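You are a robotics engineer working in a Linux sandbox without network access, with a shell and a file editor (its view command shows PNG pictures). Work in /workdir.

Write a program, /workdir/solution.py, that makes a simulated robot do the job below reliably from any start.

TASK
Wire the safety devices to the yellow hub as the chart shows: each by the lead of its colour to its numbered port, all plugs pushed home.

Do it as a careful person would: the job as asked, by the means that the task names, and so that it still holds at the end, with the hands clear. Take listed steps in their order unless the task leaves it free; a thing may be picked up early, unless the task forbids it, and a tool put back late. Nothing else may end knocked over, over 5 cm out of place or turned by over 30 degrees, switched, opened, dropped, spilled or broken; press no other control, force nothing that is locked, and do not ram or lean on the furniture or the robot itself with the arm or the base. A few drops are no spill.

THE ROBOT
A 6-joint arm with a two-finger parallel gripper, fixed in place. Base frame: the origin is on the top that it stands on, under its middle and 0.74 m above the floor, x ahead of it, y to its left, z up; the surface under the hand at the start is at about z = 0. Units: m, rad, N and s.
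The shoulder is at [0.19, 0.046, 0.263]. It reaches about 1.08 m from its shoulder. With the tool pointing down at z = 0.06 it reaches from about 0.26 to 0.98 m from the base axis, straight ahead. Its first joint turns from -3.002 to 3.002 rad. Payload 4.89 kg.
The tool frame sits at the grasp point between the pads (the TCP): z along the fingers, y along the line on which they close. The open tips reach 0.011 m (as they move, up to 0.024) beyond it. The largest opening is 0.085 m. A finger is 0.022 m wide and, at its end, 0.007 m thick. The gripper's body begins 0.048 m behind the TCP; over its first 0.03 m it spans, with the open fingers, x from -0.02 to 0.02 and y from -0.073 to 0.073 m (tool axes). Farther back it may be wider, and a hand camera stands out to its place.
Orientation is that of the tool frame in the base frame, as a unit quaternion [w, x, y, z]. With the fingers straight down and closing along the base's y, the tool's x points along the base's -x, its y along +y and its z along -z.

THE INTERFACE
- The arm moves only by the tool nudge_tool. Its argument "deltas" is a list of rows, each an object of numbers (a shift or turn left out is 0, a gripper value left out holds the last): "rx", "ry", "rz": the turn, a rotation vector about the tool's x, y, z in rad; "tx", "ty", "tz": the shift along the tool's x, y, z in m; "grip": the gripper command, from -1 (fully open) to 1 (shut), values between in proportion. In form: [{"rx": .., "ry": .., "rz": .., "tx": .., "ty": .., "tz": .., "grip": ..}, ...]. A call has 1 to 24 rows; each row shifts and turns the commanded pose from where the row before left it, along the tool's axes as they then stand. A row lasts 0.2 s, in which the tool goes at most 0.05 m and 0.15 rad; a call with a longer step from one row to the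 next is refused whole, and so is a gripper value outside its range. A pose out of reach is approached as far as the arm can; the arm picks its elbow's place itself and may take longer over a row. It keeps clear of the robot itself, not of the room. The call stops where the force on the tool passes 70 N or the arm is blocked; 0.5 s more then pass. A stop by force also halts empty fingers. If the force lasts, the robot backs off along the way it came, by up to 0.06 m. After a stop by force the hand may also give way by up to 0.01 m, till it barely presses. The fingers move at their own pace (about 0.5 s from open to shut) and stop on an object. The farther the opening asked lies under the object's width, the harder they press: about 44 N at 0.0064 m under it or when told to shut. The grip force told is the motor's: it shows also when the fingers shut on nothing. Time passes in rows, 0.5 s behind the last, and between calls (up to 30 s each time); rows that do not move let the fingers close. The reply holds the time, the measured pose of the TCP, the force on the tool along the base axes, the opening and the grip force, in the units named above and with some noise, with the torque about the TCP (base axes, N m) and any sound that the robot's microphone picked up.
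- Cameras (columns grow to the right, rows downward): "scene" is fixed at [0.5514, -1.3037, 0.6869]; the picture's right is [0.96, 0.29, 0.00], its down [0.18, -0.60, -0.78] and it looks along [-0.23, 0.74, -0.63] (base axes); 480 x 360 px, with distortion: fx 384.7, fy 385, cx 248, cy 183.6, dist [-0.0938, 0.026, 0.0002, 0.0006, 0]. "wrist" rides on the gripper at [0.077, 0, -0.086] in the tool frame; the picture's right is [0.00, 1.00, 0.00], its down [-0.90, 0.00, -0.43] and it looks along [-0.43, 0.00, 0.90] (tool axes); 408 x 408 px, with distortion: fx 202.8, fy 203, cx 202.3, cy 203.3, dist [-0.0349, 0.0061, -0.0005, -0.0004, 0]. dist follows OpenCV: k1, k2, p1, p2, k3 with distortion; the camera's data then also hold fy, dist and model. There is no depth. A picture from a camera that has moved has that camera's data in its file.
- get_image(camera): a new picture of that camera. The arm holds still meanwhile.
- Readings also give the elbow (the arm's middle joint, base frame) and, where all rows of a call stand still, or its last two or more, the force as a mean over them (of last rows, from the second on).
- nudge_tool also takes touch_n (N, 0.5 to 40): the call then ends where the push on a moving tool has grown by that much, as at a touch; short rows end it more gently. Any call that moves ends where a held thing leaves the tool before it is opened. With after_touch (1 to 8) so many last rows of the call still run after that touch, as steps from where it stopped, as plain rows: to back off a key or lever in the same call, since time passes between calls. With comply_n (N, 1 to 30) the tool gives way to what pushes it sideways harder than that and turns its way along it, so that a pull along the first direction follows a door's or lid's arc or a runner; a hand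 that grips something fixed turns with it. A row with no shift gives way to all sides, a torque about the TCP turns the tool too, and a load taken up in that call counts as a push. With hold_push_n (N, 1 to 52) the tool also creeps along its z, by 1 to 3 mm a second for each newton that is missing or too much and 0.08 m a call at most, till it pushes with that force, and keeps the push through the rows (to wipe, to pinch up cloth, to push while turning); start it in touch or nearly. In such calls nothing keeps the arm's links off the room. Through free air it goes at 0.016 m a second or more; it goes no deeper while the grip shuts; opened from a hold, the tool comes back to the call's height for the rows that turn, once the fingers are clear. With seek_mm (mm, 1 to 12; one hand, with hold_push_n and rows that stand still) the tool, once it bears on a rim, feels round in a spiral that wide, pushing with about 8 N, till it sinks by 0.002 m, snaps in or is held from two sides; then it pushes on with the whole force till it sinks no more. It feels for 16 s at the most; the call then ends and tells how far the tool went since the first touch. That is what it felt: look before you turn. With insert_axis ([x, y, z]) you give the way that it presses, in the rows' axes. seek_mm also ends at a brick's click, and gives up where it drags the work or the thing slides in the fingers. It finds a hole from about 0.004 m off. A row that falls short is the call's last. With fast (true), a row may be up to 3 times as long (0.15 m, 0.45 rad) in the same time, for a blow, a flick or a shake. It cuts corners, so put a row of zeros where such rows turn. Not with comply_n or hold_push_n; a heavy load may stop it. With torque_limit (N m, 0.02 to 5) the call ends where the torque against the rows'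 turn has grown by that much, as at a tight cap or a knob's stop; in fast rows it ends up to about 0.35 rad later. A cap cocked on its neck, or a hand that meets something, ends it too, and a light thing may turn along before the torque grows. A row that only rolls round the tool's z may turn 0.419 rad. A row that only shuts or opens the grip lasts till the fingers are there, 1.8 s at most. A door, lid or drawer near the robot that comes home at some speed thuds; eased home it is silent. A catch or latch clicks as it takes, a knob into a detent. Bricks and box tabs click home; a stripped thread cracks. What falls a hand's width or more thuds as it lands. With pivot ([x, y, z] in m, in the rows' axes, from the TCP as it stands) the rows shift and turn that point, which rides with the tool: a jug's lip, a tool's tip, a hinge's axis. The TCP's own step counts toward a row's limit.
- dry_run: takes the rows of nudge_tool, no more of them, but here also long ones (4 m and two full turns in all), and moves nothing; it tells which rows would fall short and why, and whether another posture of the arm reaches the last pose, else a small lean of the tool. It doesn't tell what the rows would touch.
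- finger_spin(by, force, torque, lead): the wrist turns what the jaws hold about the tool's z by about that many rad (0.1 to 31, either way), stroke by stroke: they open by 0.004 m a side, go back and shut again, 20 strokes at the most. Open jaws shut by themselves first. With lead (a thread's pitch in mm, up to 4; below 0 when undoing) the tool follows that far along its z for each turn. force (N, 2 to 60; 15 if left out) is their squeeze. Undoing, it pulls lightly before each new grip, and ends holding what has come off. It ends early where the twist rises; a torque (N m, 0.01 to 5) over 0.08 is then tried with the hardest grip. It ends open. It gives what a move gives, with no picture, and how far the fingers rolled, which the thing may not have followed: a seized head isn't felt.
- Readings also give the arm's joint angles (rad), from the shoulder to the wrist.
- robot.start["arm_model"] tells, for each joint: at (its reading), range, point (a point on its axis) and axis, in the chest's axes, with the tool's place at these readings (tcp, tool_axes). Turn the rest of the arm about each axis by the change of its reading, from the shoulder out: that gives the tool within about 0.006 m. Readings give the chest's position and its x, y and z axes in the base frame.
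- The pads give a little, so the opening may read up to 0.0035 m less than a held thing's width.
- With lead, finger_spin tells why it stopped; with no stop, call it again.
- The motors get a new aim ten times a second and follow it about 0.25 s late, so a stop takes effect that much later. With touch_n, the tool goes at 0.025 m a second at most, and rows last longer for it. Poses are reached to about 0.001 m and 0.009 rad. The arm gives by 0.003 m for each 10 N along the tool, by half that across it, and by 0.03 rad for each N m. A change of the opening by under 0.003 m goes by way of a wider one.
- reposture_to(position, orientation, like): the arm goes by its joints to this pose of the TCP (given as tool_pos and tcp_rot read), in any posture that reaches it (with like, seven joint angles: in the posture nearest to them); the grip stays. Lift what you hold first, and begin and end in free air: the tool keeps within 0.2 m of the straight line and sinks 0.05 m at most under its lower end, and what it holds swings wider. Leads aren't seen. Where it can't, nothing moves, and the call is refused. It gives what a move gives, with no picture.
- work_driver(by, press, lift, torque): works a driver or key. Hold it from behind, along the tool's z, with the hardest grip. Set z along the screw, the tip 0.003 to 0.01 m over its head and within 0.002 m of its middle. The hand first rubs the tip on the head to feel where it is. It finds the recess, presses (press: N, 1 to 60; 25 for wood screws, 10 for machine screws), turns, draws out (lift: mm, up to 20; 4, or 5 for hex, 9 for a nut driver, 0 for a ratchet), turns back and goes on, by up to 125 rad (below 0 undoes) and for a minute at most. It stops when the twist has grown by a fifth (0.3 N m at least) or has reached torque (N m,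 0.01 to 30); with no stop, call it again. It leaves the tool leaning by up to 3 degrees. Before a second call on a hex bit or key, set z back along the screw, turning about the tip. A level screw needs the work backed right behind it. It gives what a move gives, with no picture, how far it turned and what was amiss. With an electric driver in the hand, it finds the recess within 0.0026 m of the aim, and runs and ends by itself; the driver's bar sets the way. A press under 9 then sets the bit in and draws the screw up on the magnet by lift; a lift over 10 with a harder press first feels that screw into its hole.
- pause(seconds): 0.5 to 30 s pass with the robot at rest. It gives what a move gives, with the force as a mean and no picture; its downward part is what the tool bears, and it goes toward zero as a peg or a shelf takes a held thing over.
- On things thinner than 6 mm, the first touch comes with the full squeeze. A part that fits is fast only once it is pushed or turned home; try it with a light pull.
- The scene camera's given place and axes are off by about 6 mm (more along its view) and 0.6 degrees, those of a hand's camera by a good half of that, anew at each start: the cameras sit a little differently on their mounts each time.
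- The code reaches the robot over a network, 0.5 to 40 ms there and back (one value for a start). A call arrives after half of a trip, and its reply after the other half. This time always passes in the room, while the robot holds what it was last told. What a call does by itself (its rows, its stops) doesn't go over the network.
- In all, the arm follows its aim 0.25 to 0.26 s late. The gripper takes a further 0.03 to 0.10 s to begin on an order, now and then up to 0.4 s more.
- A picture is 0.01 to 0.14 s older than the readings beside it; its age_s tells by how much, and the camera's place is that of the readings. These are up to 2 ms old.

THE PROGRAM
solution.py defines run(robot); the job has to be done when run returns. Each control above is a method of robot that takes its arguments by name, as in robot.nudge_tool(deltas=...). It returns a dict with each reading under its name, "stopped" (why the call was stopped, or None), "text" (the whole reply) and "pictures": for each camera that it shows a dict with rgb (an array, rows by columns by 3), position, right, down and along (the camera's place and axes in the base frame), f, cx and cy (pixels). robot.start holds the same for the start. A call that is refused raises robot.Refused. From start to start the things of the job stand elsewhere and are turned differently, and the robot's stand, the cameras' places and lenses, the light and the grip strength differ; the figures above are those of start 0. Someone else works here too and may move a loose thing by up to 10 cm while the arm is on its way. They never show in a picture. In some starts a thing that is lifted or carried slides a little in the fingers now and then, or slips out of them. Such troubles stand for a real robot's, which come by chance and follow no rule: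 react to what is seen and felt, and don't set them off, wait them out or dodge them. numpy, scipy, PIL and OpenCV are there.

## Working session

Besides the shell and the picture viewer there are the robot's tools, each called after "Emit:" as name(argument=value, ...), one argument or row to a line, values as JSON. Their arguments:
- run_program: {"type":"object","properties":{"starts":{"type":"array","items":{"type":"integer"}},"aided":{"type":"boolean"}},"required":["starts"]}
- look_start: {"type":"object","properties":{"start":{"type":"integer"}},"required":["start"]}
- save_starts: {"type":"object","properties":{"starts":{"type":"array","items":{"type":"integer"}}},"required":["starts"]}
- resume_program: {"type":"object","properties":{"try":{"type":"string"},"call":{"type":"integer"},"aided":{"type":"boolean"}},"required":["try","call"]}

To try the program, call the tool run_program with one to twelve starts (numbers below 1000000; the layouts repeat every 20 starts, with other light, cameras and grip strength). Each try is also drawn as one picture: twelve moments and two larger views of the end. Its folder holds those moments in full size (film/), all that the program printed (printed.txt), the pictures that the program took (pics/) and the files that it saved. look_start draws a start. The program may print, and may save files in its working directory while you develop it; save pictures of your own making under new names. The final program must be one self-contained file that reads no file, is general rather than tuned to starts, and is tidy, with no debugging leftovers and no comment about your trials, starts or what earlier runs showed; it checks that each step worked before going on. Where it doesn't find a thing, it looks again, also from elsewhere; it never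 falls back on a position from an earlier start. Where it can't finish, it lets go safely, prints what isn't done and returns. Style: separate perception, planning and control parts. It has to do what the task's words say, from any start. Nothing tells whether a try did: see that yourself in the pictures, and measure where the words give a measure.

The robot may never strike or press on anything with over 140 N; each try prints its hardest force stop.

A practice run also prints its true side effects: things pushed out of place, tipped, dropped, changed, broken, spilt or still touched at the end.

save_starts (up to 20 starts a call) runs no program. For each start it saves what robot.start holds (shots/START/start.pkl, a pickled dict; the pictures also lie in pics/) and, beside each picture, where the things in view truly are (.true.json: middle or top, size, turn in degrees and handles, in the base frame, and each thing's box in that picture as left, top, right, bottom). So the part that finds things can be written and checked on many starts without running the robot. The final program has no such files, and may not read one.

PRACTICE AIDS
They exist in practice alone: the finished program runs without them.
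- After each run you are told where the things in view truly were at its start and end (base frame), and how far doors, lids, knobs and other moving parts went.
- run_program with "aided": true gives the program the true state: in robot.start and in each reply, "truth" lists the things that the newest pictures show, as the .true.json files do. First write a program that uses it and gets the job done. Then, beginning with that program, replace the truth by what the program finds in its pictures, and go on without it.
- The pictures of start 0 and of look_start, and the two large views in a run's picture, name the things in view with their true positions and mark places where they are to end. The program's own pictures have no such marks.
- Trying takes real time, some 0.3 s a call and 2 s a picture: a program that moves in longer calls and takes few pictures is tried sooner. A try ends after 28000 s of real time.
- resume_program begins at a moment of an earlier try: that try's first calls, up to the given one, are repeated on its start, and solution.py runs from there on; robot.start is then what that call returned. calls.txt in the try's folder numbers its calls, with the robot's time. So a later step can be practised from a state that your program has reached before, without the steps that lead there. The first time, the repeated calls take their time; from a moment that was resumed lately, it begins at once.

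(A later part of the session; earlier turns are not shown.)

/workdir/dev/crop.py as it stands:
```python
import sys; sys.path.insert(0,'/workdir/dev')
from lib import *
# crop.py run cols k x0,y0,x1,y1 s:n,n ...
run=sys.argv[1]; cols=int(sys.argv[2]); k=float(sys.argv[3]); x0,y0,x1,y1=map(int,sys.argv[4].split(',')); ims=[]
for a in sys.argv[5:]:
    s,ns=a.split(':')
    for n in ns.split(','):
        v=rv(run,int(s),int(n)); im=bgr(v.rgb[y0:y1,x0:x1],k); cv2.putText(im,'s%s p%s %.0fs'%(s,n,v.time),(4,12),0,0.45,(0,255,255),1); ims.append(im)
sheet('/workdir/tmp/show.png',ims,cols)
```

```bash
cd /workdir; cat src/c_planning.py
```

```text
# ======================================================================================
# Planning
# ======================================================================================


def hand_spheres(opening):
    """The hand as spheres (x, y, z, radius) in the tool frame."""
    half = opening / 2
    end = FINGER_END - 0.0125 * (opening / 0.085) ** 3
    finger = [[x, half + y, end, 0] for x in (-0.011, 0.011) for y in (0, 0.007)]
    finger += [[x, half + 0.0035, end - back, 0.0035]
               for x in (-0.0075, 0, 0.0075) for back in (0.004, 0.012, 0.021, 0.031)]
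    links = [[half + 0.011, end - 0.041, 0.008], [half + 0.022, end - 0.051, 0.008],
             [0.75 * half + 0.034, end - 0.07, 0.009], [0.3 * half + 0.053, -0.068, 0.01]]
    finger += [[x, y, z, r] for x in (-0.007, 0.007) for y, z, r in links]
    finger += [[x, half + 0.003, end - 0.047, 0.007] for x in (-0.013, 0.013)]
    finger += [[0, 0.022, -0.066, 0.02], [-0.04, 0.009, -0.075, 0.015], [-0.04, 0.009, -0.092, 0.015]]
    body = [[0, 0, -0.1, 0.04], [0, 0, -0.13, 0.04], [0, 0, -0.17, 0.045], [0, 0, -0.21, 0.048],
            [0, 0, -0.25, 0.05], [0.082, 0, -0.095, 0.026], [0.055, 0, -0.11, 0.02]]
    return np.vstack([finger, np.array(finger) * [1, -1, 1, 1], body])


def plug_spheres(plug):
    return np.array([[*(plug.tip - back * plug.axis), radius]
                     for back, radius in ((0.003, 0.0045), (0.017, 0.007), (0.04, 0.007))])


def moved(spheres, pose):
    return np.c_[pose.to_base(spheres[:, :3]), spheres[:, 3]]


def arm_spheres(posture):
    """The links from the upper arm to the wrist as spheres in the base frame."""
    side, elbow, root, wrist = posture.side, posture.elbow, posture.wrist_root, posture.wrist
    links = [(SHOULDER + 0.138 * side, elbow + 0.138 * side, 7, 0.06),
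             (elbow, elbow + 0.138 * side, 3, 0.065), (elbow, root - WRIST_SIDE * side, 10, 0.045),
             (root - (WRIST_SIDE + 0.01) * side, root, 4, 0.047), (root, wrist, 3, 0.047)]
    return np.vstack([np.c_[np.linspace(a, b, n), np.full(n, r)] for a, b, n, r in links])


def box(frame, low, high):
    low, high = np.array(low, float), np.array(high, float)
    return frame.to_base((low + high) / 2), frame.R, (high - low) / 2


class Boxes:
    """A set of turned boxes to keep away from."""

    def __init__(self, boxes):
        self.middles, self.axes, self.halves = (np.array(part) for part in zip(*boxes))

    def distances(self, points):
        """The points' distances from each box; negative inside."""
        beyond = np.abs((points[None] - self.middles[:, None]) @ self.axes) - self.halves[:, None]
        return np.linalg.norm(np.maximum(beyond, 0), axis=2) + np.minimum(beyond.max(2), 0)

    def gaps(self, spheres):
        """Each sphere's distance from the nearest box."""
        return self.distances(spheres[:, :3]).min(0) - spheres[:, 3]

    def near(self, spheres, reach):
        """Those of the boxes that come within reach of the spheres, and at least the nearest."""
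        gaps = (self.distances(spheres[:, :3]) - spheres[:, 3]).min(1)
        keep = gaps <= max(reach, gaps.min())
        return Boxes(zip(self.middles[keep], self.axes[keep], self.halves[keep]))


def furniture(board, chart, occupied):
    """The bench and what stands on it; `occupied` are the sockets that hold a plug."""
    boxes = [box(board, [-2, -2, -1], [2, 2, 0]),
             box(board, [-0.18, -0.205, -0.1], [0.048, 0.205, 0.008]),
             box(board, [-0.0175, -0.1245, -0.1], [0.0355, 0.1245, SOCKET_Z]),
             box(board, [-0.004, -0.142, -0.1], [0.022, 0.142, 0.013]),
             box(board, [-0.177, -0.1935, -0.1], [-0.0805, 0.1935, SOCKET_Z]),
             box(board, [-0.177, -0.195, -0.1], [-0.131, 0.195, 0.087])]
    boxes += [box(level_frame(0, 0, 0), [-0.17, -0.215, 0.06], [0.155, 0.135, 0.105]),
              box(level_frame(0, 0, 0), [-0.1, -0.21, 0.1], [-0.035, -0.145, 1.2])]
    if chart is None:
        boxes.append(box(board, [-0.6, -0.35, -0.1], [-0.24, 0.32, 0.27]))
    else:
        boxes.append(box(chart, [-CHART_WIDTH / 2, -0.2, -0.12], [CHART_WIDTH / 2, CHART_HEIGHT, 0]))
    reach = np.array([PLUG_RADIUS, PLUG_RADIUS, 0])
    boxes += [box(board, s - reach, s + reach + (PLUG_LENGTH - PIN_LENGTH) * UP) for s in occupied]
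    return Boxes(boxes)


class Planner:
    """Finds ways for the arm between the obstacles."""

    def __init__(self, board, obstacles):
        self.board, self.obstacles = board, obstacles

    def clearance(self, pose, hand):
        """Least gap to an obstacle; the arm's links are held to 0.01 m more than the hand."""
        posture = posture_for(pose)
        if posture is None:
            return -1.0
        spheres = np.vstack([moved(hand, pose), arm_spheres(posture) + [0, 0, 0, 0.01]])
        return min(self.obstacles.gaps(spheres).min(), self.self_clearance(spheres[:len(hand)], posture))

    @staticmethod
    def self_clearance(hand, posture):
        """Gap between the hand and the arm's own stand, shoulder and upper arm."""
        column = np.hypot(*(hand[:, :2] - SHOULDER[:2]).T) - hand[:, 3] - 0.1
        column[hand[:, 2] > SHOULDER[2] + 0.15] = 1
        links = arm_spheres(posture)[:17]
        apart = np.linalg.norm(hand[:, None, :3] - links[:, :3], axis=2) - hand[:, 3:] - links[:, 3]
        return min(column.min(), apart.min())

    def is_free(self, a, b, hand, margin):
        """Whether the direct way keeps the margin, or what an end that is closer has of it."""
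        poses = poses_between(a, b, 0.025, 0.14)
        gap_a, gap_b = self.clearance(a, hand), self.clearance(b, hand)
        previous = posture_for(a)
        for pose in poses:
            needed = min(margin, gap_a - 0.002 + 0.3 * np.linalg.norm(pose.p - a.p),
                         gap_b - 0.002 + 0.3 * np.linalg.norm(pose.p - b.p))
            posture = posture_for(pose)
            if posture is None or self.clearance(pose, hand) < needed:
                return False
            if previous is not None and np.abs(posture.joints - previous.joints).max() > 0.6:
                return False
            previous = posture
        return True

    def among_loops(self, a, b):
        """How far the direct way goes sideways where the loops of plugged-in leads stand."""
        u, v, z = self.board.to_local(np.linspace(a.p, b.p, 12)).T
        return np.mean((u < 0.06) & (np.abs(v) < 0.22) & (z < 0.2)) * np.hypot(*(a.p - b.p)[:2])

    def way(self, start, goal, hand, anchor=None, margin=0.015):
        """Poses to pass from start to goal, or None. `anchor` is a socket that the held lead is in."""
        nodes = [start, goal]
        for end, height, pull in itertools.product((start, goal), (0.14, 0.22, 0.3, 0.38), (0, 0.1)):
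            if height > end.p[2] + 0.02:
                inward = pull * np.sign(np.hypot(*(end.p - SHOULDER)[:2]) - 0.6)
                shift = -inward * unit((end.p - SHOULDER) * [1, 1, 0]) + (height - end.p[2]) * UP
                nodes.append(end.shifted(shift))
        for v, height, yaw in itertools.product((-0.15, 0.15), (0.22, 0.34), (np.pi, np.pi / 2, -np.pi / 2)):
            nodes.append(Pose(self.board.to_base([0.08, v, height]), tool_axes(self.board.yaw + yaw, 0.1)))
        nodes = nodes[:2] + [n for n in nodes[2:] if self.clearance(n, hand) > margin
                             and (anchor is None or np.linalg.norm(n.p - anchor) < LEAD_REACH)]

        def effort(a, b):
            turning = angle_between(a.R[:, 2], b.R[:, 2]) + abs(last_joint(a) - last_joint(b))
            return 0.03 + np.hypot(np.linalg.norm(a.p - b.p), 0.2 * turning)

        queue, done = [(0.0, 0.0, [0])], set()
        while queue:
            _, cost, route = heapq.heappop(queue)
            last = route[-1]
            if last in done or (last and not self.is_free(nodes[route[-2]], nodes[last], hand, margin)):
                continue
            if last == 1:
                return [nodes[i] for i in route[1:]]
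            done.add(last)
            for i in set(range(len(nodes))) - done:
                total = cost + effort(nodes[last], nodes[i]) + 2 * self.among_loops(nodes[last], nodes[i])
                heapq.heappush(queue, (total + (i != 1) * effort(nodes[i], goal), total, route + [i]))
        return None


def looking_at(target, distance, yaw, pitch):
    """The tool pose that shows the target in the free part of the hand camera's picture."""
    axes = tool_axes(yaw, pitch)
    return Pose(target - axes @ (distance * unit([-0.17, 0, 1]) + CAMERA_MOUNT), axes)


def pair_of_views(planner, hand, target, distance):
    """Two tool poses, side by side, that show the target; none where the arm can't get there."""
    options = grid([0.15, 0.4, 0.65, 0.9, -0.15], [0, 0.5, -0.5, 1.0, -1.0, 1.6, -1.6], [0, 0.05])
    for pitch, swing, more in sorted(options, key=lambda o: abs(o[0] - 0.15) + 0.5 * abs(o[1]) + 4 * o[2]):
        middle = looking_at(target, distance + more, planner.board.yaw + np.pi + swing, pitch)
        pair = [middle.shifted(side * 0.055 * middle.R[:, 1]) for side in (-1, 1)]
        if all(planner.clearance(pose, hand) > 0.02 for pose in pair):
            return pair
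    return []


def close_views(planner, hand, grip):
    """Tool poses that show the place of a grip closely from both sides."""
    poses = []
    for side in (-1, 1):
        for sideways, back in ((0.1, 0.11), (0.07, 0.11), (0.07, 0.15), (0.04, 0.11), (0, 0.11), (0, HOVER)):
            pose = grip.backed(back).shifted(side * sideways * grip.R[:, 1])
            if planner.clearance(pose, hand) > 0.02 and pose.p[2] > 0.09:
                poses.append(pose)
                break
    return poses or [grip.backed(HOVER)]


def ways_out(planner, hand, start):
    """Routes that take the open hand out from among the loops: straight up, or first aside, out from
    under a loop that lies over it."""
    board, low = planner.board, start.backed(0.045)
    low = low.shifted(max(0, 0.115 - low.p[2]) * UP)
    outward = np.sign(board.to_local(start.p)[1])
    routes = []
    for ahead, aside in ((0, 0), (0.03, 0.06), (0.03, -0.06), (0.13, 0.08), (0.13, -0.08), (0.16, 0)):
        corner = low.shifted(board.R @ [ahead, outward * aside, 0])
        top = corner.shifted(board.R @ [0.035, 0, 0.09])
        if planner.clearance(top, hand) > 0.005 and planner.is_free(low, corner, hand, 0.002):
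            routes.append([start.backed(0.045), corner, top])
    return routes or [[start.backed(0.045), low]]


def dodges(planner, hand, start, held):
    """Poses to go on from when a loop may hang on the held plug or on the hand: first the start itself,
    then with the plug drawn back and its tip lowered, then to the front and to either side."""
    drawn = start.shifted(-0.05 * unit(start.R @ held.axis * [1, 1, 0.01]))
    poses = [Pose(drawn.p, drawn.R @ turn([0, -np.sign(held.axis[0]) * dip, 0])) for dip in (0.6, 0)]
    poses += [start.shifted(planner.board.R @ shift) for shift in ([0.13, 0, 0], [0.03, 0.08, 0], [0.03, -0.08, 0])]
    return [start] + [pose for pose in poses if planner.clearance(pose, hand) > 0.005 and planner.is_free(start, pose, hand, 0.005)]


# ---- Grasps --------------------------------------------------------------------------

Grasp = namedtuple("Grasp", "plug pose opening margin cost")
HOVER = 0.075
PAD_HALF = 0.011
TIP_SPHERES = hand_spheres(0)[:, 2] > FINGER_END - 0.015
# Openings, each with an offset of the plug from the middle between the fingers.
FINGER_GAPS = [(opening, side * offset) for opening, offsets in
               ((0.029, (0, 0.0035)), (0.023, (0, 0.0035)), (0.019, (0, 0.002)))
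               for offset in offsets for side in ((-1, 1) if offset else (1,))]


def grasp_axes(axis, slant, roll):
    """Tool axes with the camera on the cable's side; `slant` is the fingers' angle to the plug."""
    below = turn(roll * axis) @ unit(axis * axis[2] - UP + [1e-6, 0, 0])
    z, x = axis * np.cos(slant) + below * np.sin(slant), below * np.cos(slant) - axis * np.sin(slant)
    return np.column_stack([x, cross(z, x), z])


class GraspSearch:
    """Searches the ways to grip a loose plug. Grasps for the port can go on to the hub; the others,
    which may also be on the cable behind the plug, only serve to shift it."""

    def __init__(self, planner, views, failures, for_port):
        self.planner, self.views, self.failures, self.for_port = planner, views, failures, for_port

    def orientations(self, plug):
        """Tool axes with their costs, cheapest first."""
        slants = (85, 75, 65, 55, 45, 30, 15) + (() if self.for_port else (95, 105, 115, 125, 135))
        rolls = [side * roll for roll in (7, 14, 20, 28, 40, 60, 90, 120, 150) for side in (-1, 1)] + [0, 180]
        options = []
        for slant, roll, flip in itertools.product(slants, rolls, (1,) if self.for_port else (1, -1)):
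            axes = grasp_axes(plug.axis, rad(slant), rad(roll)) * [flip, flip, 1]
            tilt = angle_between(axes[:, 2], -UP)
            if tilt < rad(65):
                options.append((abs(slant - 85) / 120 + 0.5 * tilt + 0.8 * abs(axes[2, 1]) + 0.2 * (flip < 0), axes))
        return sorted(options, key=lambda option: option[0])

    def placements(self, plug, axes):
        """All ways to put the fingers around the plug with these tool axes, cheapest first."""
        along = plug.axis @ axes
        stations = (0.032, 0.027, 0.037, 0.042) if self.for_port else (0.032, 0.02, 0.042, 0.07)
        station, shift, overlap, which = grid(
            stations, (0, 0.004, 0.007), (0.011, 0.008, 0.006, 0.005, 0.004, 0.003, 0.002),
            range(len(FINGER_GAPS))).T
        which = which.astype(int)
        opening, offset = np.array(FINGER_GAPS)[which].T
        contact = np.column_stack([-np.sign(along[0] * along[2]) * shift, offset, FINGER_END - overlap])
        places = plug.tip - station[:, None] * plug.axis - contact @ axes.T
        margin = np.minimum(overlap, PAD_HALF - shift)
        past_contact = PAD_HALF * abs(along[0]) - contact[:, 0] * along[0] + overlap * along[2]
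        hands = np.array([moved(hand_spheres(gap[0]), Pose(np.zeros(3), axes)) for gap in FINGER_GAPS])
        spheres = hands[which] + np.c_[places, np.zeros(len(places))][:, None]
        obstacles = self.planner.obstacles.near(spheres[0], 0.06)
        gaps = obstacles.gaps(spheres.reshape(-1, 4)).reshape(len(places), -1)
        tip_gap, body_gap = gaps[:, TIP_SPHERES].min(1), gaps[:, ~TIP_SPHERES].min(1)
        play = opening / 2 - np.abs(offset) - PLUG_RADIUS
        cost = (ramp(margin, 0.0045, 0.001) * 1.5 + ramp(margin, 0.008, 0) * 0.3 + 25 * shift
                + ramp(tip_gap, 0.002, 0) * 0.8 + ramp(tip_gap, 0.005, 0) * 0.2
                + ramp(body_gap, 0.008, 0) * 0.6 + ramp(play, 0.0075, 0) ** 2 * 0.9
                + 25 * np.abs(station - GRIP_POINT))
        for failed in self.failures:
            apart = np.linalg.norm(places - failed.p, axis=1) / 0.01
            cost += 1.5 * np.exp(-apart ** 2 - np.sum(turn_between(failed.R, axes) ** 2) / 0.3 ** 2)
        fits = (tip_gap > 0.0002) & (body_gap > 0.001)
        if self.for_port:
            fits &= (margin > 0.0025) & (station - past_contact > PIN_LENGTH + 0.0025)
        chosen = np.flatnonzero(fits)
        cost = cost[chosen] + 6 * self.crowding(places[chosen], axes, opening[chosen], offset[chosen])
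        return [Grasp(plug, Pose(places[i], axes), opening[i], margin[i], c)
                for c, i in sorted(zip(cost, chosen))[:3]]

    def crowding(self, places, axes, opening, offset):
        """The share of the room needed by the fingers that is taken up by leads."""
        if not len(places):
            return np.zeros(0)
        x, side, outward, back = grid(np.linspace(-0.012, 0.012, 5), (-1, 1), (0, 0.5, 1), (0.002, 0.014)).T
        inner = offset[:, None] + side * (PLUG_RADIUS + 0.0035)
        y = inner + outward * (side * (opening[:, None] / 2 + 0.008) - inner)
        local = np.stack(np.broadcast_arrays(x, y, FINGER_END - back), -1)
        return clutter(self.views, self.planner.board, places[:, None] + local @ axes.T).mean(1)

    def best(self, plug):
        """The cheapest grasp of the plug, or None."""
        best, hand = None, hand_spheres(0.019)
        for cost, axes in self.orientations(plug):
            if best is not None and cost + 0.2 > best.cost:
                break
            rough = Pose(plug.middle - 0.02 * axes[:, 2], axes)
            if self.planner.clearance(rough, hand[~TIP_SPHERES]) < -0.025:
                continue
            for grasp in self.placements(plug, axes):
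                fingers = hand_spheres(grasp.opening)
                if all(self.planner.clearance(grasp.pose.backed(back), fingers) > 0 for back in (0, 0.02, 0.045, HOVER)):
                    stretched = ramp(posture_for(grasp.pose).joints[2], 0.55, 0.25)
                    total = cost + grasp.cost + 0.4 * stretched + 5 * max(0, 0.85 - plug.quality)
                    if best is None or total < best.cost:
                        best = grasp._replace(cost=total)
                    break
        return best


def choose_grasp(planner, plugs, views, failures):
    """The best grasp and whether it serves for the port. The plug nearer to the hub is preferred."""
    def remoteness(plug):
        return 8 * np.linalg.norm(plug.middle - planner.board.p)

    options, least = [], min(map(remoteness, plugs), default=0)
    for for_port, detour in ((True, 0.0), (False, 2.0)):
        if all(cost > detour + 0.5 for cost, _, _ in options):
            search = GraspSearch(planner, views, failures, for_port)
            options += [(grasp.cost + detour + remoteness(grasp.plug) - least, grasp, for_port)
                        for grasp in map(search.best, plugs) if grasp]
    return min(options, key=lambda option: option[0], default=(0, None, False))[1:]


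def in_hand(plug, pose):
    """The plug in the tool frame once the fingers have closed on it and centred it."""
    middle, axis = pose.to_local(plug.middle), plug.axis @ pose.R
    return Plug(middle * [1, 0, 1], unit(axis * [1, 0, 1]), plug.quality)


def upright_over(place, held, yaw):
    """The tool pose that stands the held plug upright with its tip on the place. The hand stays a
    little above level, or its body would meet the bench."""
    axes = tool_axes(yaw, min(np.arctan2(-held.axis[0], held.axis[2]), rad(85)))
    return Pose(place - axes @ held.tip, axes)


def seated_plug(place):
    return Plug(place + (GRIP_POINT - PIN_LENGTH) * UP, -UP, 1.0)


def around_seated(place, yaw, pitch):
    """The tool pose with the fingers around the body of a seated plug."""
    axes = tool_axes(yaw, pitch)
    depth = np.interp(pitch, rad([10, 75]), [0.012, 0.017])
    return Pose(seated_plug(place).middle - depth * axes[:, 2], axes)


def laid_down(spot, yaw, slope, held, hand):
    """The tool pose that brings the held plug just over the bench, its tip towards `yaw`."""
    side = np.sign(held.axis[0])
    axes = tool_axes(yaw + np.pi * (side < 0), side * (np.arcsin(held.axis[2]) - slope))
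    pose = Pose(spot - axes @ held.middle, axes)
    spheres = moved(np.vstack([hand, plug_spheres(held)]), pose)
    return pose.shifted((spot[2] + 0.003 - np.min(spheres[:, 2] - spheres[:, 3])) * UP)


# Where a plug may be put down, in the board frame. The strip in front of the hub is near the
# bench's edge, so it only serves for a lead that is held by its other end.
SIDE_SPOTS = grid((-0.06, -0.01, 0.04), (-0.36, -0.31, -0.26, 0.26, 0.31, 0.36), [0])
FRONT_SPOTS = grid([0.095], np.r_[np.linspace(-0.2, 0.2, 9), -0.26, 0.26], [0])


def resting_pose(planner, tool, held, hand, anchor, views):
    """A tool pose that lays the held plug where it can be gripped well for the port, or None."""
    board, search = planner.board, GraspSearch(planner, [], [], True)
    here, axis = tool.to_base(held.middle), tool.R @ held.axis
    spots = SIDE_SPOTS if anchor is None else np.vstack([SIDE_SPOTS, FRONT_SPOTS])
    options = []
    for spot, swing in itertools.product(board.to_base(spots), rad(np.arange(-90, 91, 30))):
        lying = Plug(spot + PLUG_RADIUS * UP, heading(board.yaw + swing), 1.0)
        if anchor is None or 0.15 < np.linalg.norm(spot - anchor) < LEAD_REACH - 0.07:
            room = level_frame(*spot[:2], board.yaw + swing).to_base(
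                grid(np.linspace(-0.03, 0.03, 5), np.linspace(-0.025, 0.025, 9), [0.004]))
            away = axis if anchor is None else unit(spot - anchor)
            options.append((np.linalg.norm(spot - here) + 0.08 * angle_between(lying.axis, away)
                            + 0.6 * clutter(views, board, room).mean(), lying))
    for _, lying in sorted(options, key=lambda option: option[0])[:60]:
        grasp = search.best(lying)
        for slope in (0, 0.4, 0.8, 1.2) if grasp and grasp.cost < 0.7 else ():
            pose = laid_down(lying.middle - PLUG_RADIUS * UP, lying.numbers[3], slope, held, hand)
            if min(planner.clearance(pose.shifted(height * UP), hand_spheres(0.03)) for height in (0.002, 0.06)) > 0:
                return pose
    return None


# ---- The order of the work -----------------------------------------------------------

SEARCH_SPOTS = np.array([[0.01, -0.3, 0], [0.01, 0.34, 0], [-0.03, 0, 0.02], [-0.16, -0.42, 0], [0.02, 0.5, 0],
                         [-0.2, 0.22, 0], [-0.22, -0.18, 0], [0.05, -0.5, 0]])


class Bench:
    """What is known: the frames, the leads, the sockets they are in and where their loose ends lie."""

    def __init__(self):
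        self.board = self.chart = None
        self.leads = []
        self.seated = {}
        self.last_seen = {}

    @property
    def back(self):
        return self.board.yaw + np.pi

    def place(self, socket):
        return self.board.to_base(SOCKETS[socket])

    def sockets_of(self, lead):
        return [socket for socket, other in self.seated.items() if other == lead]

    def anchor(self, lead):
        """Where the cable leaves the lead's seated plug, if it has one."""
        return next((self.place(socket) + 0.045 * UP for socket in self.sockets_of(lead)), None)

    def planner(self):
        return Planner(self.board, furniture(self.board, self.chart, SOCKETS[list(self.seated)]))

    def goals(self):
        """Each socket with its lead, half a row at a time. The devices come from the outside inwards, as
        cables fall outwards, but those whose loop will span others last; then the ports in reverse."""
        def turn_of(lead):
            device, port = SOCKETS[lead.device][1], SOCKETS[lead.port][1]
            return device * port < 0, -abs(device)

        goals = []
        for side in (1, -1):
            half = sorted((lead for lead in self.leads if side * SOCKETS[lead.device][1] > 0), key=turn_of)
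            goals += [(lead.device, lead) for lead in half] + [(lead.port, lead) for lead in half[::-1]]
        return goals

    def open_goals(self):
        return [(socket, lead) for socket, lead in self.goals() if self.seated.get(socket) != lead]

    def device_waits_beside(self, lead):
        """Whether a device in the same half of the row as the lead's is still without its plug."""
        return any(socket in DEVICE_SOCKETS and SOCKETS[socket][1] * SOCKETS[lead.device][1] > 0
                   for socket, _ in self.open_goals())

    def spare_ports(self, lead):
        """The free ports in which to change grip, first the outermost on the side of the lead's device."""
        side = np.sign(SOCKETS[lead.device][1])
        return sorted((port for port in PORTS if port not in self.seated), key=lambda port: -side * SOCKETS[port][1])

    def is_among_loops(self, point, half_width=0.2):
        """Whether the point is where the loops of finished leads stand, or will."""
        u, v, z = self.board.to_local(point)
        return u < 0.03 and abs(v) < half_width and z < 0.15

    def lies_across(self, lead, plug):
        """Whether the plug lies on the other side of the board than the lead's device."""
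        return self.board.to_local(plug.middle)[1] * SOCKETS[lead.device][1] < 0

    def places_to_search(self, lead):
        """Targets and distances to look from for a loose plug, likeliest first."""
        last, anchor = self.last_seen.get(lead), self.anchor(lead)
        looks = [(spot, 0.36) for spot in self.board.to_base(SEARCH_SPOTS)
                 if anchor is None or np.linalg.norm(spot - anchor) < LEAD_REACH + 0.1]
        if last is None:
            return looks
        if anchor is not None:
            way = (last - anchor) * [1, 1, 0]
            last = last - way * max(0, 1 - 0.27 / max(np.linalg.norm(way), 0.01))
        return [(last, 0.3)] + sorted(looks, key=lambda look: np.linalg.norm(look[0] - last))
```

```bash
cd /workdir; cat src/a_geometry.py; cat dev/tail_log.py; cat dev/build.sh
```

```text
"""Wire the safety devices to the yellow hub as the chart shows.

A lead lies flat, so its plugs can only be picked up crosswise, and a hand holding a plug
crosswise fits in front of the hub but not over the devices. The plug meant for a device therefore
first goes into a free hub port, where the hand takes a new grip from above and moves it on. In each
half of the row the devices are served before the ports, so that the hand need not reach in under
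the loops of finished leads.

Parts: geometry, perception, planning, control, the job. Units: m, rad, N.
"""
import heapq
import itertools
import re
from collections import Counter, defaultdict, namedtuple
from functools import cached_property

import cv2
import numpy as np
from scipy.optimize import least_squares, linear_sum_assignment
from scipy.spatial.transform import Rotation

# ======================================================================================
# Geometry
# ======================================================================================

UP = np.array([0.0, 0.0, 1.0])
rad = np.radians

# Board frame: origin on the bench under the middle of the port row, x (u) towards the bench's
# front edge, y (v) along the row towards port 6.
SOCKET_Z = 0.041
SOCKETS = np.array([[0.0, -0.1 + 0.04 * i, SOCKET_Z] for i in range(6)]
                   + [[-0.112, -0.1675 + 0.067 * i, SOCKET_Z] for i in range(6)])
PORTS, DEVICE_SOCKETS = range(6), range(6, 12)
BENCH_EDGE = 0.175

# Plug, measured back from its tip.
PIN_LENGTH = 0.012
PLUG_LENGTH = 0.055
PLUG_RADIUS = 0.007
GRIP_POINT = 0.032
LEAD_REACH = 0.36

FINGER_END = 0.0235
CAMERA_MOUNT = np.array([0.077, 0.0, -0.086])


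class Pose(namedtuple("Pose", "p R")):
    """A frame: its origin and its axes (as columns) in the base frame."""

    def to_base(self, local):
        return np.asarray(local) @ self.R.T + self.p

    def to_local(self, points):
        return (np.asarray(points) - self.p) @ self.R

    def shifted(self, shift):
        return Pose(self.p + shift, self.R)

    def backed(self, distance):
        return Pose(self.p - distance * self.R[:, 2], self.R)

    @property
    def yaw(self):
        return np.arctan2(self.R[1, 0], self.R[0, 0])


def unit(v):
    v = np.asarray(v, float)
    return v / np.linalg.norm(v, axis=-1, keepdims=True)


def cross(a, b):
    return np.array([a[1] * b[2] - a[2] * b[1], a[2] * b[0] - a[0] * b[2], a[0] * b[1] - a[1] * b[0]])


def turn(vector):
    return Rotation.from_rotvec(vector).as_matrix()


def turn_between(a, b):
    """The rotation vector, in a's axes, that takes the axes a to the axes b."""
    return Rotation.from_matrix(a.T @ b).as_rotvec()


def angle_between(a, b):
    return np.arccos(np.clip(np.dot(a, b), -1, 1))


def heading(yaw):
    return np.array([np.cos(yaw), np.sin(yaw), 0.0])


def level_frame(x, y, yaw, z=0.0):
    return Pose(np.array([x, y, z]), turn(yaw * UP))


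def tool_axes(yaw, pitch):
    """The camera's side faces `yaw`; `pitch` swings the fingers from straight down that way."""
    z = heading(yaw) * np.sin(pitch) - UP * np.cos(pitch)
    x = heading(yaw) * np.cos(pitch) + UP * np.sin(pitch)
    return np.column_stack([x, cross(z, x), z])


def grid(*axes):
    """All combinations of the axes' values, one to a row."""
    return np.stack(np.meshgrid(*axes, indexing="ij"), -1).reshape(-1, len(axes))


# The arm's links, and the joint ranges that are used (the shoulder never leans far back).
SHOULDER = np.array([0.06, 0.0, 0.263])
UPPER_ARM, FOREARM, WRIST_SIDE, WRIST_LINK, WRIST_TO_TCP = 0.425, 0.392, 0.134, 0.1, 0.242
JOINT_LOW = np.array([-2.9, -0.45, 0.25, -1.05, 0.25, -2.98])
JOINT_HIGH = np.array([2.9, 1.85, 2.75, 4.65, 2.9, 2.98])

Posture = namedtuple("Posture", "joints side elbow wrist_root wrist")


def wrist_layout(p, z):
    """First joint angle, the arm plane's normal and the wrist link's direction for a tool axis."""
    offset = p - WRIST_TO_TCP * z - SHOULDER
    radius = max(np.hypot(offset[0], offset[1]), WRIST_SIDE)
    swing = np.arctan2(offset[1], offset[0]) - np.arcsin(WRIST_SIDE / radius)
    side = heading(swing + np.pi / 2)
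    return swing, side, unit(cross(z, side))


def posture_for(pose):
    """The elbow-up posture that gives this tool pose, or None where there is none in range."""
    x, y, z = pose.R.T
    wrist = pose.p - WRIST_TO_TCP * z
    if np.hypot(*(wrist - SHOULDER)[:2]) < WRIST_SIDE + 0.05:
        return None
    swing, side, link = wrist_layout(pose.p, z)
    ahead, root = heading(swing), wrist - WRIST_LINK * link
    out, high = (root - SHOULDER) @ ahead, root[2] - SHOULDER[2]
    cosine = (out ** 2 + high ** 2 - UPPER_ARM ** 2 - FOREARM ** 2) / (2 * UPPER_ARM * FOREARM)
    if abs(cosine) > 1:
        return None
    bend = np.arccos(cosine)
    lean = np.arctan2(out, high) - np.arctan2(FOREARM * np.sin(bend), UPPER_ARM + FOREARM * cosine)
    joints = np.array([swing, lean, bend, lean + bend + np.arctan2(link[2], link @ ahead),
                       angle_between(z, side), np.arctan2(link @ y, -link @ x)])
    if (joints < JOINT_LOW).any() or (joints > JOINT_HIGH).any():
        return None
    elbow = SHOULDER + UPPER_ARM * (ahead * np.sin(lean) + UP * np.cos(lean))
    return Posture(joints, side, elbow, root, wrist)


def last_joint(pose):
    link = wrist_layout(pose.p, pose.R[:, 2])[2]
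    return np.arctan2(link @ pose.R[:, 1], -link @ pose.R[:, 0])


def poses_between(a, b, step, turn_step):
    """Poses after a and up to b: the TCP goes straight and the last joint turns evenly."""
    za, zb = a.R[:, 2], b.R[:, 2]
    roll_a, roll_b = last_joint(a), last_joint(b)

    def at(t):
        p, z = a.p + t * (b.p - a.p), unit(za + t * (zb - za))
        roll = roll_a + t * (roll_b - roll_a)
        link = wrist_layout(p, z)[2]
        x = -np.cos(roll) * link - np.sin(roll) * cross(z, link)
        return Pose(p, np.column_stack([x, cross(z, x), z]))

    count = max(1, int(np.ceil(np.linalg.norm(b.p - a.p) / step)))
    while True:
        poses = [a] + [at(i / count) for i in range(1, count)] + [b]
        widest = max(np.arccos(np.clip((np.sum(s.R * t.R) - 1) / 2, -1, 1))
                     for s, t in zip(poses, poses[1:]))
        if widest <= turn_step or count > 200:
            return poses[1:]
        count = max(count + 1, int(count * min(widest / turn_step, 4)))


import pickle as _pk
np.set_printoptions(precision=4,suppress=True,linewidth=250,legacy='1.25')
_f=open('log.txt','a'); _S={'n':0,'truth':None,'arm':None,'calls':0,'pic':None}
def log(*a):
    arm=_S['arm']
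    print('%6.1f p%d'%(arm.reply['time'] if arm else 0,_S['n']),*a,file=_f,flush=True)
_init=Arm.__init__
class _Rb:
    def __init__(self,r): self.r=r; self.start=r.start; self.Refused=r.Refused
    def nudge_tool(self,**k): return self.r.nudge_tool(**k)
    def get_image(self,camera):
        o=self.r.get_image(camera=camera); _S['n']+=1; _S['truth']=o.get('truth'); _S['pic']=o['pictures'][camera]; return o
def _init2(self,robot): _init(self,_Rb(robot))
Arm.__init__=_init2
_pic=Arm.picture
def _picture(self,camera='wrist'):
    v=_pic(self,camera); v.n=_S['n']; pic=dict(_S['pic']); pic['position']=pic['position']+(np.median(self.camera_offsets,0) if camera=='wrist' else 0)
    _S['view']=v; _pk.dump(dict(pic=pic,truth=_S['truth'],tool=tuple(self.pose),time=self.reply['time'],opening=self.opening),open('v%03d.pkl'%_S['n'],'wb'))
    return v
Arm.picture=_picture
_note=Arm.note
def _note2(self,reply,commanded=None):
    _S['arm']=self
    r=_note(self,reply,commanded)
    h=[l for l in reply['text'].splitlines() if l.startswith('heard') and l!='heard: snap']
    st=reply['stopped'] or ''
    if h or (st and 'sank' not in st) or np.linalg.norm(reply['wrist_force'])>6 and not st: log('   *',*h,st[:80],reply['wrist_force'])
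    return r
Arm.note=_note2
def _tp(colour):
    return [t for t in _S['truth'] or [] if t['name']==colour+' plug']
def log_plugs(job,lead,views,plugs,last=None):
    _pk.dump((tuple(job.bench.board),tuple(job.bench.chart),job.arm.mount),open('cal.pk','wb'))
    s=''
    for p in plugs:
        c=p.tip-0.0275*p.axis; T=[t for t in _tp(lead.colour) if np.linalg.norm(t['centre']-c)<0.02]
        s+=' | %d %d %d y%.0f s%.0f q%.2f'%(*job.bench.board.to_local(p.middle)*1000,np.degrees((p.numbers[3]-job.bench.board.yaw+np.pi)%(2*np.pi)-np.pi),np.degrees(p.numbers[4]),p.quality)
        for t in T[:1]: s+=' (e %.1f %.1f %.1f s%d)'%(*(c-t['centre'])*1000,90-t['tilt'])
    if not plugs and _tp(lead.colour): s+=' truth '+str([(job.bench.board.to_local(t['centre']).round(3),t['tilt']) for t in _tp(lead.colour)])
    log('see' if len(views)<3 else 'hov',lead.colour,s,'' if last is None else 'last %.2f'%last)
def log_grasp(job,g,pose):
    a=g.plug.axis@g.pose.R
    log('grasp %.1f s%.0f%s r%.0f m%.1f w%.0f'%(g.cost,np.degrees(np.arccos(a[2])),'f' if a[0]>0 else '',np.degrees(np.arcsin(g.pose.R[2,1])),g.margin*1000,g.opening*1000),'off',(job.arm.pose.to_local(pose.p)*1000).round(1),job.arm.force)
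def log_held(job):
    v=job.arm.picture(); a=job.arm; h=job.held; c=a.pose.to_base(h.tip-0.0275*h.axis)
    T=[t for t in _S['truth'] or [] if 'plug' in t['name'] and np.linalg.norm(t['centre']-c)<0.015]
    _S['held']=[((job.bench.board.R.T@(t['centre']-c)*1000).round(1),t['tilt']) for t in T]
    _pk.dump(tuple(h),open('held%03d.pk'%v.n,'wb'))
def log_push(job,pose,snapped):
    a=job.arm
    log('pushed','OK' if snapped else 'NO',(job.bench.board.R.T@(a.pose.p-pose.p)*1000).round(1),*[x for t in _S.get('held',[]) for x in t],a.opening,'' if snapped else [l for l in a.reply['text'].splitlines() if 'first touch' in l])
    _S['held']=[]
cd /workdir; cat src/a_*.py src/b_*.py src/c_*.py src/d_*.py $(ls src/e_*.py 2>/dev/null) "$@" > solution.py; python3 -c "import ast;ast.parse(open('/workdir/solution.py').read())"
```

```bash
cd /workdir; cat dev/story.sh dev/brief.sh; sh dev/story.sh 032 71 | cut -c1-220 | head -80
```

```text
#!/bin/sh
# story.sh run start [from to]: steps and setbacks in one line
awk -v a=${3:-0} -v b=${4:-99999} '$1>=a && $1<=b' /workdir/runs/$1_start$2/log.txt | grep -e ' == ' -e SETBACK -e NOTF -e 'lay out' -e caught -e ' home ' -e 'put down' -e SNAGGED -e wary -e 'pushed NO' -e ' rake' -e ' slid ' -e ' still ' -e 'no slide' -e forced -e 'return to' -e ' sweep' -e 'seat .*True 0.[0-4]' -e 'seat .*False' | awk '{t=int($1) $2; $1="";$2=""; print t $0}' | sed -e 's/  */ /g' -e 's/SETBACK //' -e 's/the //g' -e 's/pushed NO.*/NO/' -e 's/put down.*/put/' -e 's/\(caught .\).*/\1/' -e 's/NOTFOUND.*/NOTFOUND/' -e 's/fingers did not get around plug/blocked/' -e 's/plug is not where it seemed to be/notthere/' -e 's/plug is no longer where it was seen/moved/' -e 's/arm was stopped in row .*/70N/' -e 's/== //' -e 's/plug slipped out.*/slip/' -e 's/plug has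 turned.*/turned/' -e 's/plug did not go in/notin/' | cut -c1-44 | awk '{k=$2 $3; if ($3 ~ /^\[/) { if (k==last) next; last=k }; print}' | tr '\n' ';'; echo
#!/bin/sh
# brief.sh run start from to [width]
awk -v a=${3:-0} -v b=${4:-99999} '$1>=a && $1<=b' /workdir/runs/$1_start$2/log.txt | grep -v -e ' chart ' -e ' pulled ' | sed -e 's/  */ /g' -e 's/; the commanded pose is.*\[/ [/' -e 's/the tool went since the first touch://' -e 's/stopped in //' | cut -c1-${5:-130}
31p11 purple [];103p19 NO;105p20 sweep;130p20 NO;133p21 sweep;161p21 NO;162p21 notin;165p21 wary 6;175p21 put;246p32 NO;286p34 orange [];357p44 white [];377p49 rake;406p51 white [2];478p59 orange [9];511p66 purple [11];5
```

```bash
cd /workdir; sh dev/story.sh 032 78 | cut -c1-220 | head -120
```

```text
30p11 purple [];102p21 orange [];124p26 put;172p33 NO;179p33 seated plug was not gripped;203p40 moved;250p47 NO;253p49 sweep;279p49 NO;286p49 seated plug was not gripped;315p57 wary 6;377p62 white [];412p69 white [2];480
```

```bash
cd /workdir; sh dev/story.sh 032 71; sh dev/story.sh 032 78;  sh dev/brief.sh 032 71 30 300 170
```

```text
31p11 purple [];103p19 NO;105p20 sweep;130p20 NO;133p21 sweep;161p21 NO;162p21 notin;165p21 wary 6;175p21 put;246p32 NO;286p34 orange [];357p44 white [];377p49 rake;406p51 white [2];478p59 orange [9];511p66 purple [11];547p73 red [];627p83 blue [];692p91 NO;694p92 sweep;724p92 NO;726p93 sweep;756p93 NO;758p93 notin;761p93 wary 6;786p93 put;870p106 green [];905p113 green [3];973p121 blue [8];1007p128 red [6];
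30p11 purple [];102p21 orange [];124p26 put;172p33 NO;179p33 seated plug was not gripped;203p40 moved;250p47 NO;253p49 sweep;279p49 NO;286p49 seated plug was not gripped;315p57 wary 6;377p62 white [];412p69 white [2];480p77 orange [9];511p84 NO;533p84 purple [11];564p89 wary 4;567p89 caught 2;572p89 caught 2;614p91 red [];695p101 blue [];766p111 green [];805p117 green [3];837p124 NO;880p125 blue [8];899p130 rake;912p130 slid [-0.5 -0.3 2.3] [ 0.8 -1.8 3.5];913p130 blocked;914p130 blue [8];935p135 rake;941p135 no slide;941p135 no slide;941p135 blocked;963p140 rake;992p142 red [6];
 31.3 p11 see orange | 77 464 7 y20 s-0 q0.91 | 92 425 6 y19 s0 q0.91 
 31.3 p11 see purple | -29 359 6 y30 s0 q0.86 | -10 331 7 y34 s0 q0.85 
 31.3 p11 == purple []
 36.0 p13 see purple | -30 358 6 y30 s0 q0.86 | -9 330 6 y35 s0 q0.85 
 41.3 p15 see purple | -9 332 6 y35 s-0 q0.87 
 43.0 p16 hov purple | -9 331 6 y35 s0 q0.85 last 0.84
 46.4 p16 * row 5: the force on the tool changed by as much as was asked; the com [-0.2, -0.4, 1.1]
 46.4 p16 touched [-0. 0.0002 0.0008] [-0.2 -0.4 1.1]
 47.3 p16 grasp 1.5 s85 r7 m4.0 w29 off [ 0. -0. 1.6] [ 0.8 1.1 -0.5]
 64.3 p18 pushed OK [ -2.1 -0.3 -13.8] 0.0145 
 66.1 p18 * row 7: the force on the tool changed by as much as was asked; the com [-0.4, -0.4, 2.1]
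 67.8 p18 ease False 0.0 [-0.4 -0.4 2.1] 0.0 [ 0.5 -0.8 1.1]
 67.8 p18 firm -13.8 True
 75.9 p18 * heard: pop [-0.7, 0.0, -0.7]
 103.0 p19 * [-0.3, -0.2, 7.3]
 103.0 p19 pushed NO [-0.6 -0.5 3.1] 0.0144 [' [-0.0003, -0.0005, -0.0002]']
 105.5 p20 sweep
 107.7 p20 * row 4: the force on the tool changed by as much as was asked; the com [0.8, 0.3, 0.9]
 111.1 p20 * row 3: the force on the tool changed by as much as was asked; the com [0.4, 0.4, 2.9]
 130.9 p20 pushed NO [5.8 0.1 3. ] 0.0144 [' [0.0042, 0.0042, -0.0002]']
 133.3 p21 sweep
 135.8 p21 * row 3: the force on the tool changed by as much as was asked; the com [-0.6, 0.8, 5.2]
 161.0 p21 * [0.7, 1.8, 8.2]
 161.0 p21 pushed NO [ 0.8 -5.7 2.8] 0.014 [' [0.0039, -0.0032, -0.0001]']
 162.5 p21 SETBACK the plug did not go in
 165.2 p21 wary 6
 175.7 p21 put down [-0.06 0.2603 0.0348]
 187.2 p24 == purple []
 191.8 p26 see purple | -12 269 7 y45 s-0 q0.85 | -55 261 7 y113 s0 q0.84 
 197.4 p28 see purple | -13 269 9 y44 s3 q0.86 
 198.9 p29 hov purple | -13 269 9 y44 s2 q0.86 last 0.85
 202.0 p29 grasp 0.1 s85 r-0 m5.0 w29 off [-0.1 0.3 0.7] [-1.2 1.1 0.7]
 217.8 p31 pushed OK [ 1.7 -0.4 -12.8] 0.0142 
 219.6 p31 * row 7: the force on the tool changed by as much as was asked; the com [-0.7, -0.3, 1.4]
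 221.3 p31 ease False -0.1 [-0.7 -0.3 1.4] 0.1 [ 0.4 -0.4 5.3]
 221.3 p31 firm -12.8 True
 229.5 p31 * heard: pop [-0.5, -0.6, 0.4]
 246.7 p32 pushed NO [-0.4 -1. -8.1] 0.0144 [' [0.0004, -0.0007, -0.0118]']
 249.2 p32 * row 10: the force on the tool changed by as much as was asked; the co [-0.4, -0.1, 5.9]
 250.9 p32 ease False -0.7 [-0.4 -0.1 5.9] 0.0 [-0.4 0. 3.9]
 250.9 p32 firm -8.8 False
 270.8 p32 * [-1.4, -0.8, 9.7]
 273.4 p32 * row 11: the force on the tool changed by as much as was asked; the co [-0.8, -0.5, 5.0]
 275.2 p32 ease False -1.6 [-0.8 -0.5 5. ] 0.0 [-0.6 0.4 4.8]
 275.2 p32 anew -1.9
 286.9 p34 see purple | -4 273 6 y-5 s0 q0.84 
 286.9 p34 == orange []
 291.3 p36 see orange | 77 464 7 y20 s-0 q0.91 | 91 424 7 y20 s0 q0.91 
 295.6 p38 see orange | 92 424 7 y19 s-0 q0.91 
 297.1 p39 hov orange | 91 425 6 y20 s0 q0.91 last 0.90
```

```bash
cd /workdir; cat dev/show2.py | head -40; python3 dev/show2.py 032 3 1 71:19,20,21,91,92,93
```

```text
import sys; sys.path.insert(0,'/workdir/dev')
from lib import *
# show2.py run cols k  s:n,n,n s:n,n
run=sys.argv[1]; cols=int(sys.argv[2]); k=float(sys.argv[3]); ims=[]
for a in sys.argv[4:]:
    s,ns=a.split(':')
    for n in ns.split(','):
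        v=rv(run,int(s),int(n)); im=bgr(v.rgb,k); cv2.putText(im,'s%s p%s %.0fs'%(s,n,v.time),(4,im.shape[0]-8),0,0.5,(0,255,255),1); ims.append(im)
sheet('/workdir/tmp/show.png',ims,cols)
```

View /workdir/tmp/show.png

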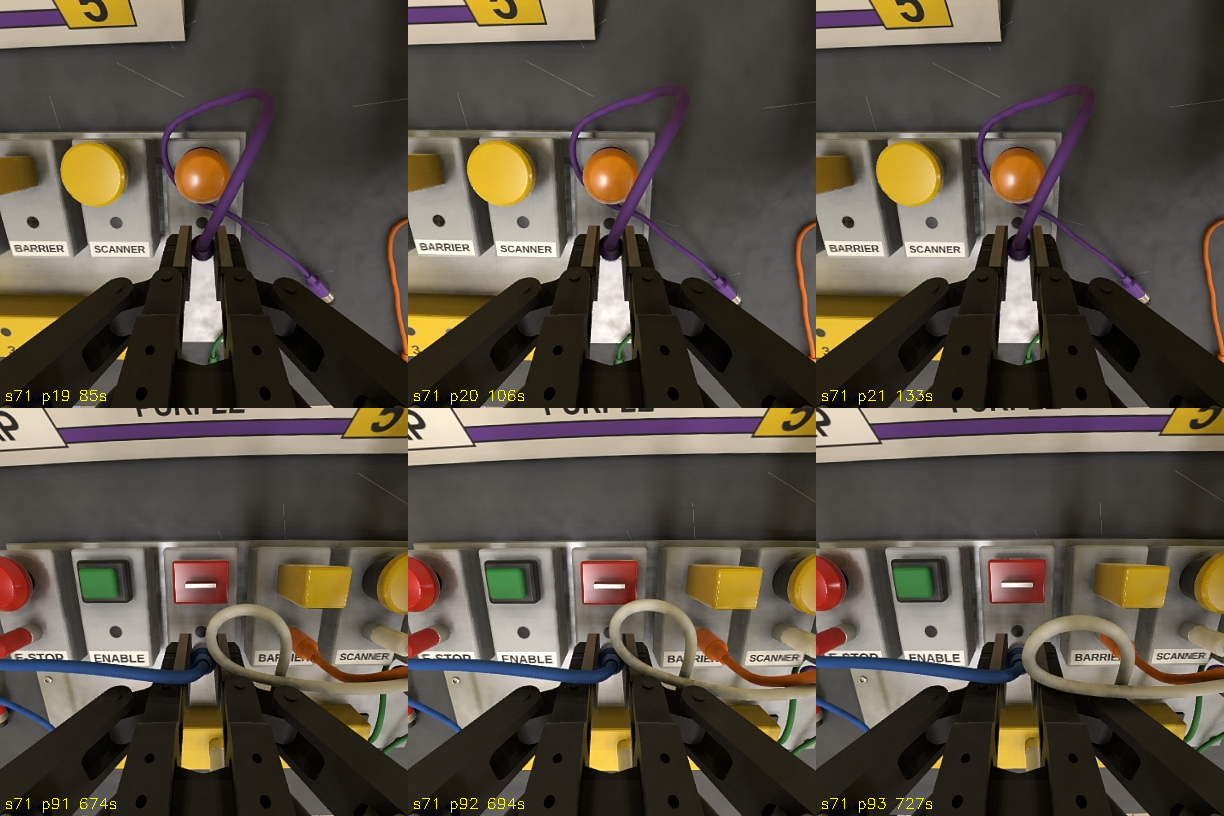

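```bash
cd /workdir; cat dev/lib.py | head -60; sh dev/brief.sh 032 71 650 880 170
```

```text
import glob,pickle,json,time,sys,os
exec(''.join(open(f).read() for f in sorted(glob.glob('/workdir/src/[a-e]_*.py'))))
np.set_printoptions(precision=4,suppress=True,linewidth=200)
def survey(s,run='009'):
    out={}
    for f in sorted(glob.glob(f'/workdir/runs/{run}_start{s}/*.pkl')):
        d=pickle.load(open(f,'rb')); v=View(d['pic']); v.truth=d['truth']; v.tool=Pose(*d['tool']); out[d['name']]=v
    return out
def png(f):
    d=json.load(open(f[:-4]+'.json')); d['rgb']=cv2.imread(f)[:,:,::-1].copy(); return View(d)
def bgr(a,k=1):
    a=np.clip(np.asarray(a,np.float32)*255,0,255).astype(np.uint8)
    a=cv2.cvtColor(a,cv2.COLOR_GRAY2BGR) if a.ndim==2 else np.ascontiguousarray(a[:,:,::-1])
    return cv2.resize(a,None,fx=k,fy=k,interpolation=cv2.INTER_CUBIC) if k!=1 else a
def sheet(out,ims,cols):
    h=max(i.shape[0] for i in ims); w=max(i.shape[1] for i in ims); M=np.zeros((-(-len(ims)//cols)*h,cols*w,3),np.uint8)
    for k,i in enumerate(ims): M[k//cols*h:k//cols*h+i.shape[0],k%cols*w:k%cols*w+i.shape[1]]=i
    cv2.imwrite(out,M)

def surveyed(s):
    V=survey(s); b,m=pickle.load(open('/workdir/dev/cal009.pkl','rb'))[s]
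    for v in V.values(): v.eye=remounted(v.eye,m)
    return V,Pose(*b)
def true_plugs(truth,colour):
    out=[]
    for t in truth or []:
        if t['name']==colour+' plug':
            out.append((np.array(t['centre']),rad(t['yaw']-90),t['tilt']))
    return out
def draw(im,view,plug,k=1,col=(0,255,255)):
    a,b=view.project(plug.tip)*k+(k-1)/2,view.project(plug.tip-PLUG_LENGTH*plug.axis)*k+(k-1)/2
    cv2.line(im,tuple(np.round(a).astype(int)),tuple(np.round(b).astype(int)),col,1); cv2.circle(im,tuple(np.round(a).astype(int)),2,(255,0,255),-1)
    cv2.putText(im,'%.2f'%plug.quality,tuple(np.round(b).astype(int)),0,0.4,col,1)

def rv(run,s,n,cal=True):
    d=pickle.load(open(f'/workdir/runs/{run}_start{s}/v{n:03d}.pkl','rb')); v=View(d['pic']); v.truth=d['truth']; v.tool=Pose(*d['tool']); v.time=d['time']; v.opening=d['opening']; v.n=n
    if cal and v.rgb.shape[0]==408: v.eye=remounted(v.eye,rcal(run,s)[2])
    return v
def rcal(run,s):
    c=pickle.load(open(f'/workdir/runs/{run}_start{s}/cal.pk','rb')); return Pose(*c[0]),Pose(*c[1]),c[2]
 653.4 p90 pushed OK [ 0. -0.6 -12.8] 0.0147 
 655.4 p90 * row 7: the force on the tool changed by as much as was asked; the com [-0.5, -0.6, 0.6]
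 657.1 p90 ease False -0.1 [-0.5 -0.6 0.6] 0.1 [0.7 0. 4.1]
 657.1 p90 firm -12.8 True
 665.0 p90 * heard: pop [-0.2, 0.0, -0.2]
 692.1 p91 * [1.9, 4.0, 7.5]
 692.1 p91 pushed NO [ 0.9 -2.4 0.5] 0.0149 [' [0.0023, -0.0011, 0.0]']
 694.5 p92 sweep
 724.5 p92 * [-2.8, -0.7, 8.7]
 724.5 p92 pushed NO [4.7 3. 0.6] 0.0149 [' [0.0008, 0.0064, 0.0001]']
 726.9 p93 sweep
 756.9 p93 * [-1.7, -3.0, 9.9]
 756.9 p93 pushed NO [0.3 6.2 0.5] 0.0149 [' [-0.004, 0.0049, 0.0002]']
 758.5 p93 SETBACK the plug did not go in
 761.1 p93 wary 6
 786.4 p93 put down [-0.06 -0.2607 0.028 ]
 796.8 p96 seat purple 11 True 0.81 2.0
 796.8 p96 seat orange 9 True 0.9 0.5
 796.8 p96 seat white 10 True 0.9 -1.0
 796.8 p96 seat white 2 True 0.79 -0.5
 796.8 p96 seat orange 5 True 0.9 0.0
 796.8 p96 seat purple 4 True 0.71 0.5
 796.8 p96 seat red 6 True 0.9 0.0
 796.8 p96 == blue []
 801.6 p98 see blue | -60 -251 15 y64 s9 q0.89 | 46 -225 6 y64 s-0 q0.87 
 807.6 p100 see blue | 46 -225 8 y66 s1 q0.88 
 809.1 p101 hov blue | 46 -224 6 y65 s0 q0.87 last 0.87
 812.2 p101 grasp 0.3 s85 r-0 m5.0 w29 off [-0.2 0.1 0.7] [-0.5 0. 0.8]
 828.8 p103 pushed OK [ -1.1 -0.5 -14. ] 0.0141 
 830.8 p103 * row 7: the force on the tool changed by as much as was asked; the com [-0.4, -0.7, 0.2]
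 832.5 p103 ease False -0.2 [-0.4 -0.7 0.2] 0.2 [ 0.4 0. -1.1]
 832.5 p103 firm -14.0 True
 840.6 p103 * heard: pop [-0.1, 0.3, -1.1]
 854.4 p104 pushed OK [ 0.4 -0.8 -12. ] 0.0141 
 856.6 p104 * row 8: the force on the tool changed by as much as was asked; the com [-0.4, 0.7, 1.8]
 858.3 p104 ease False 0.0 [-0.4 0.7 1.8] 0.0 [-0.3 0.1 3. ]
 858.3 p104 firm -12.0 True
 870.4 p106 see blue | -81 -211 13 y-12 s17 q0.87 
 870.4 p106 == green []
 876.9 p108 see green | 94 139 6 y2 s-0 q0.85 | 93 180 7 y6 s-0 q0.85 
```

```bash
cd /workdir; python3 dev/crop.py 032 4 3 150,180,255,290 71:19,20,21,32,91,92,93,43
```

```text
(no output)
```

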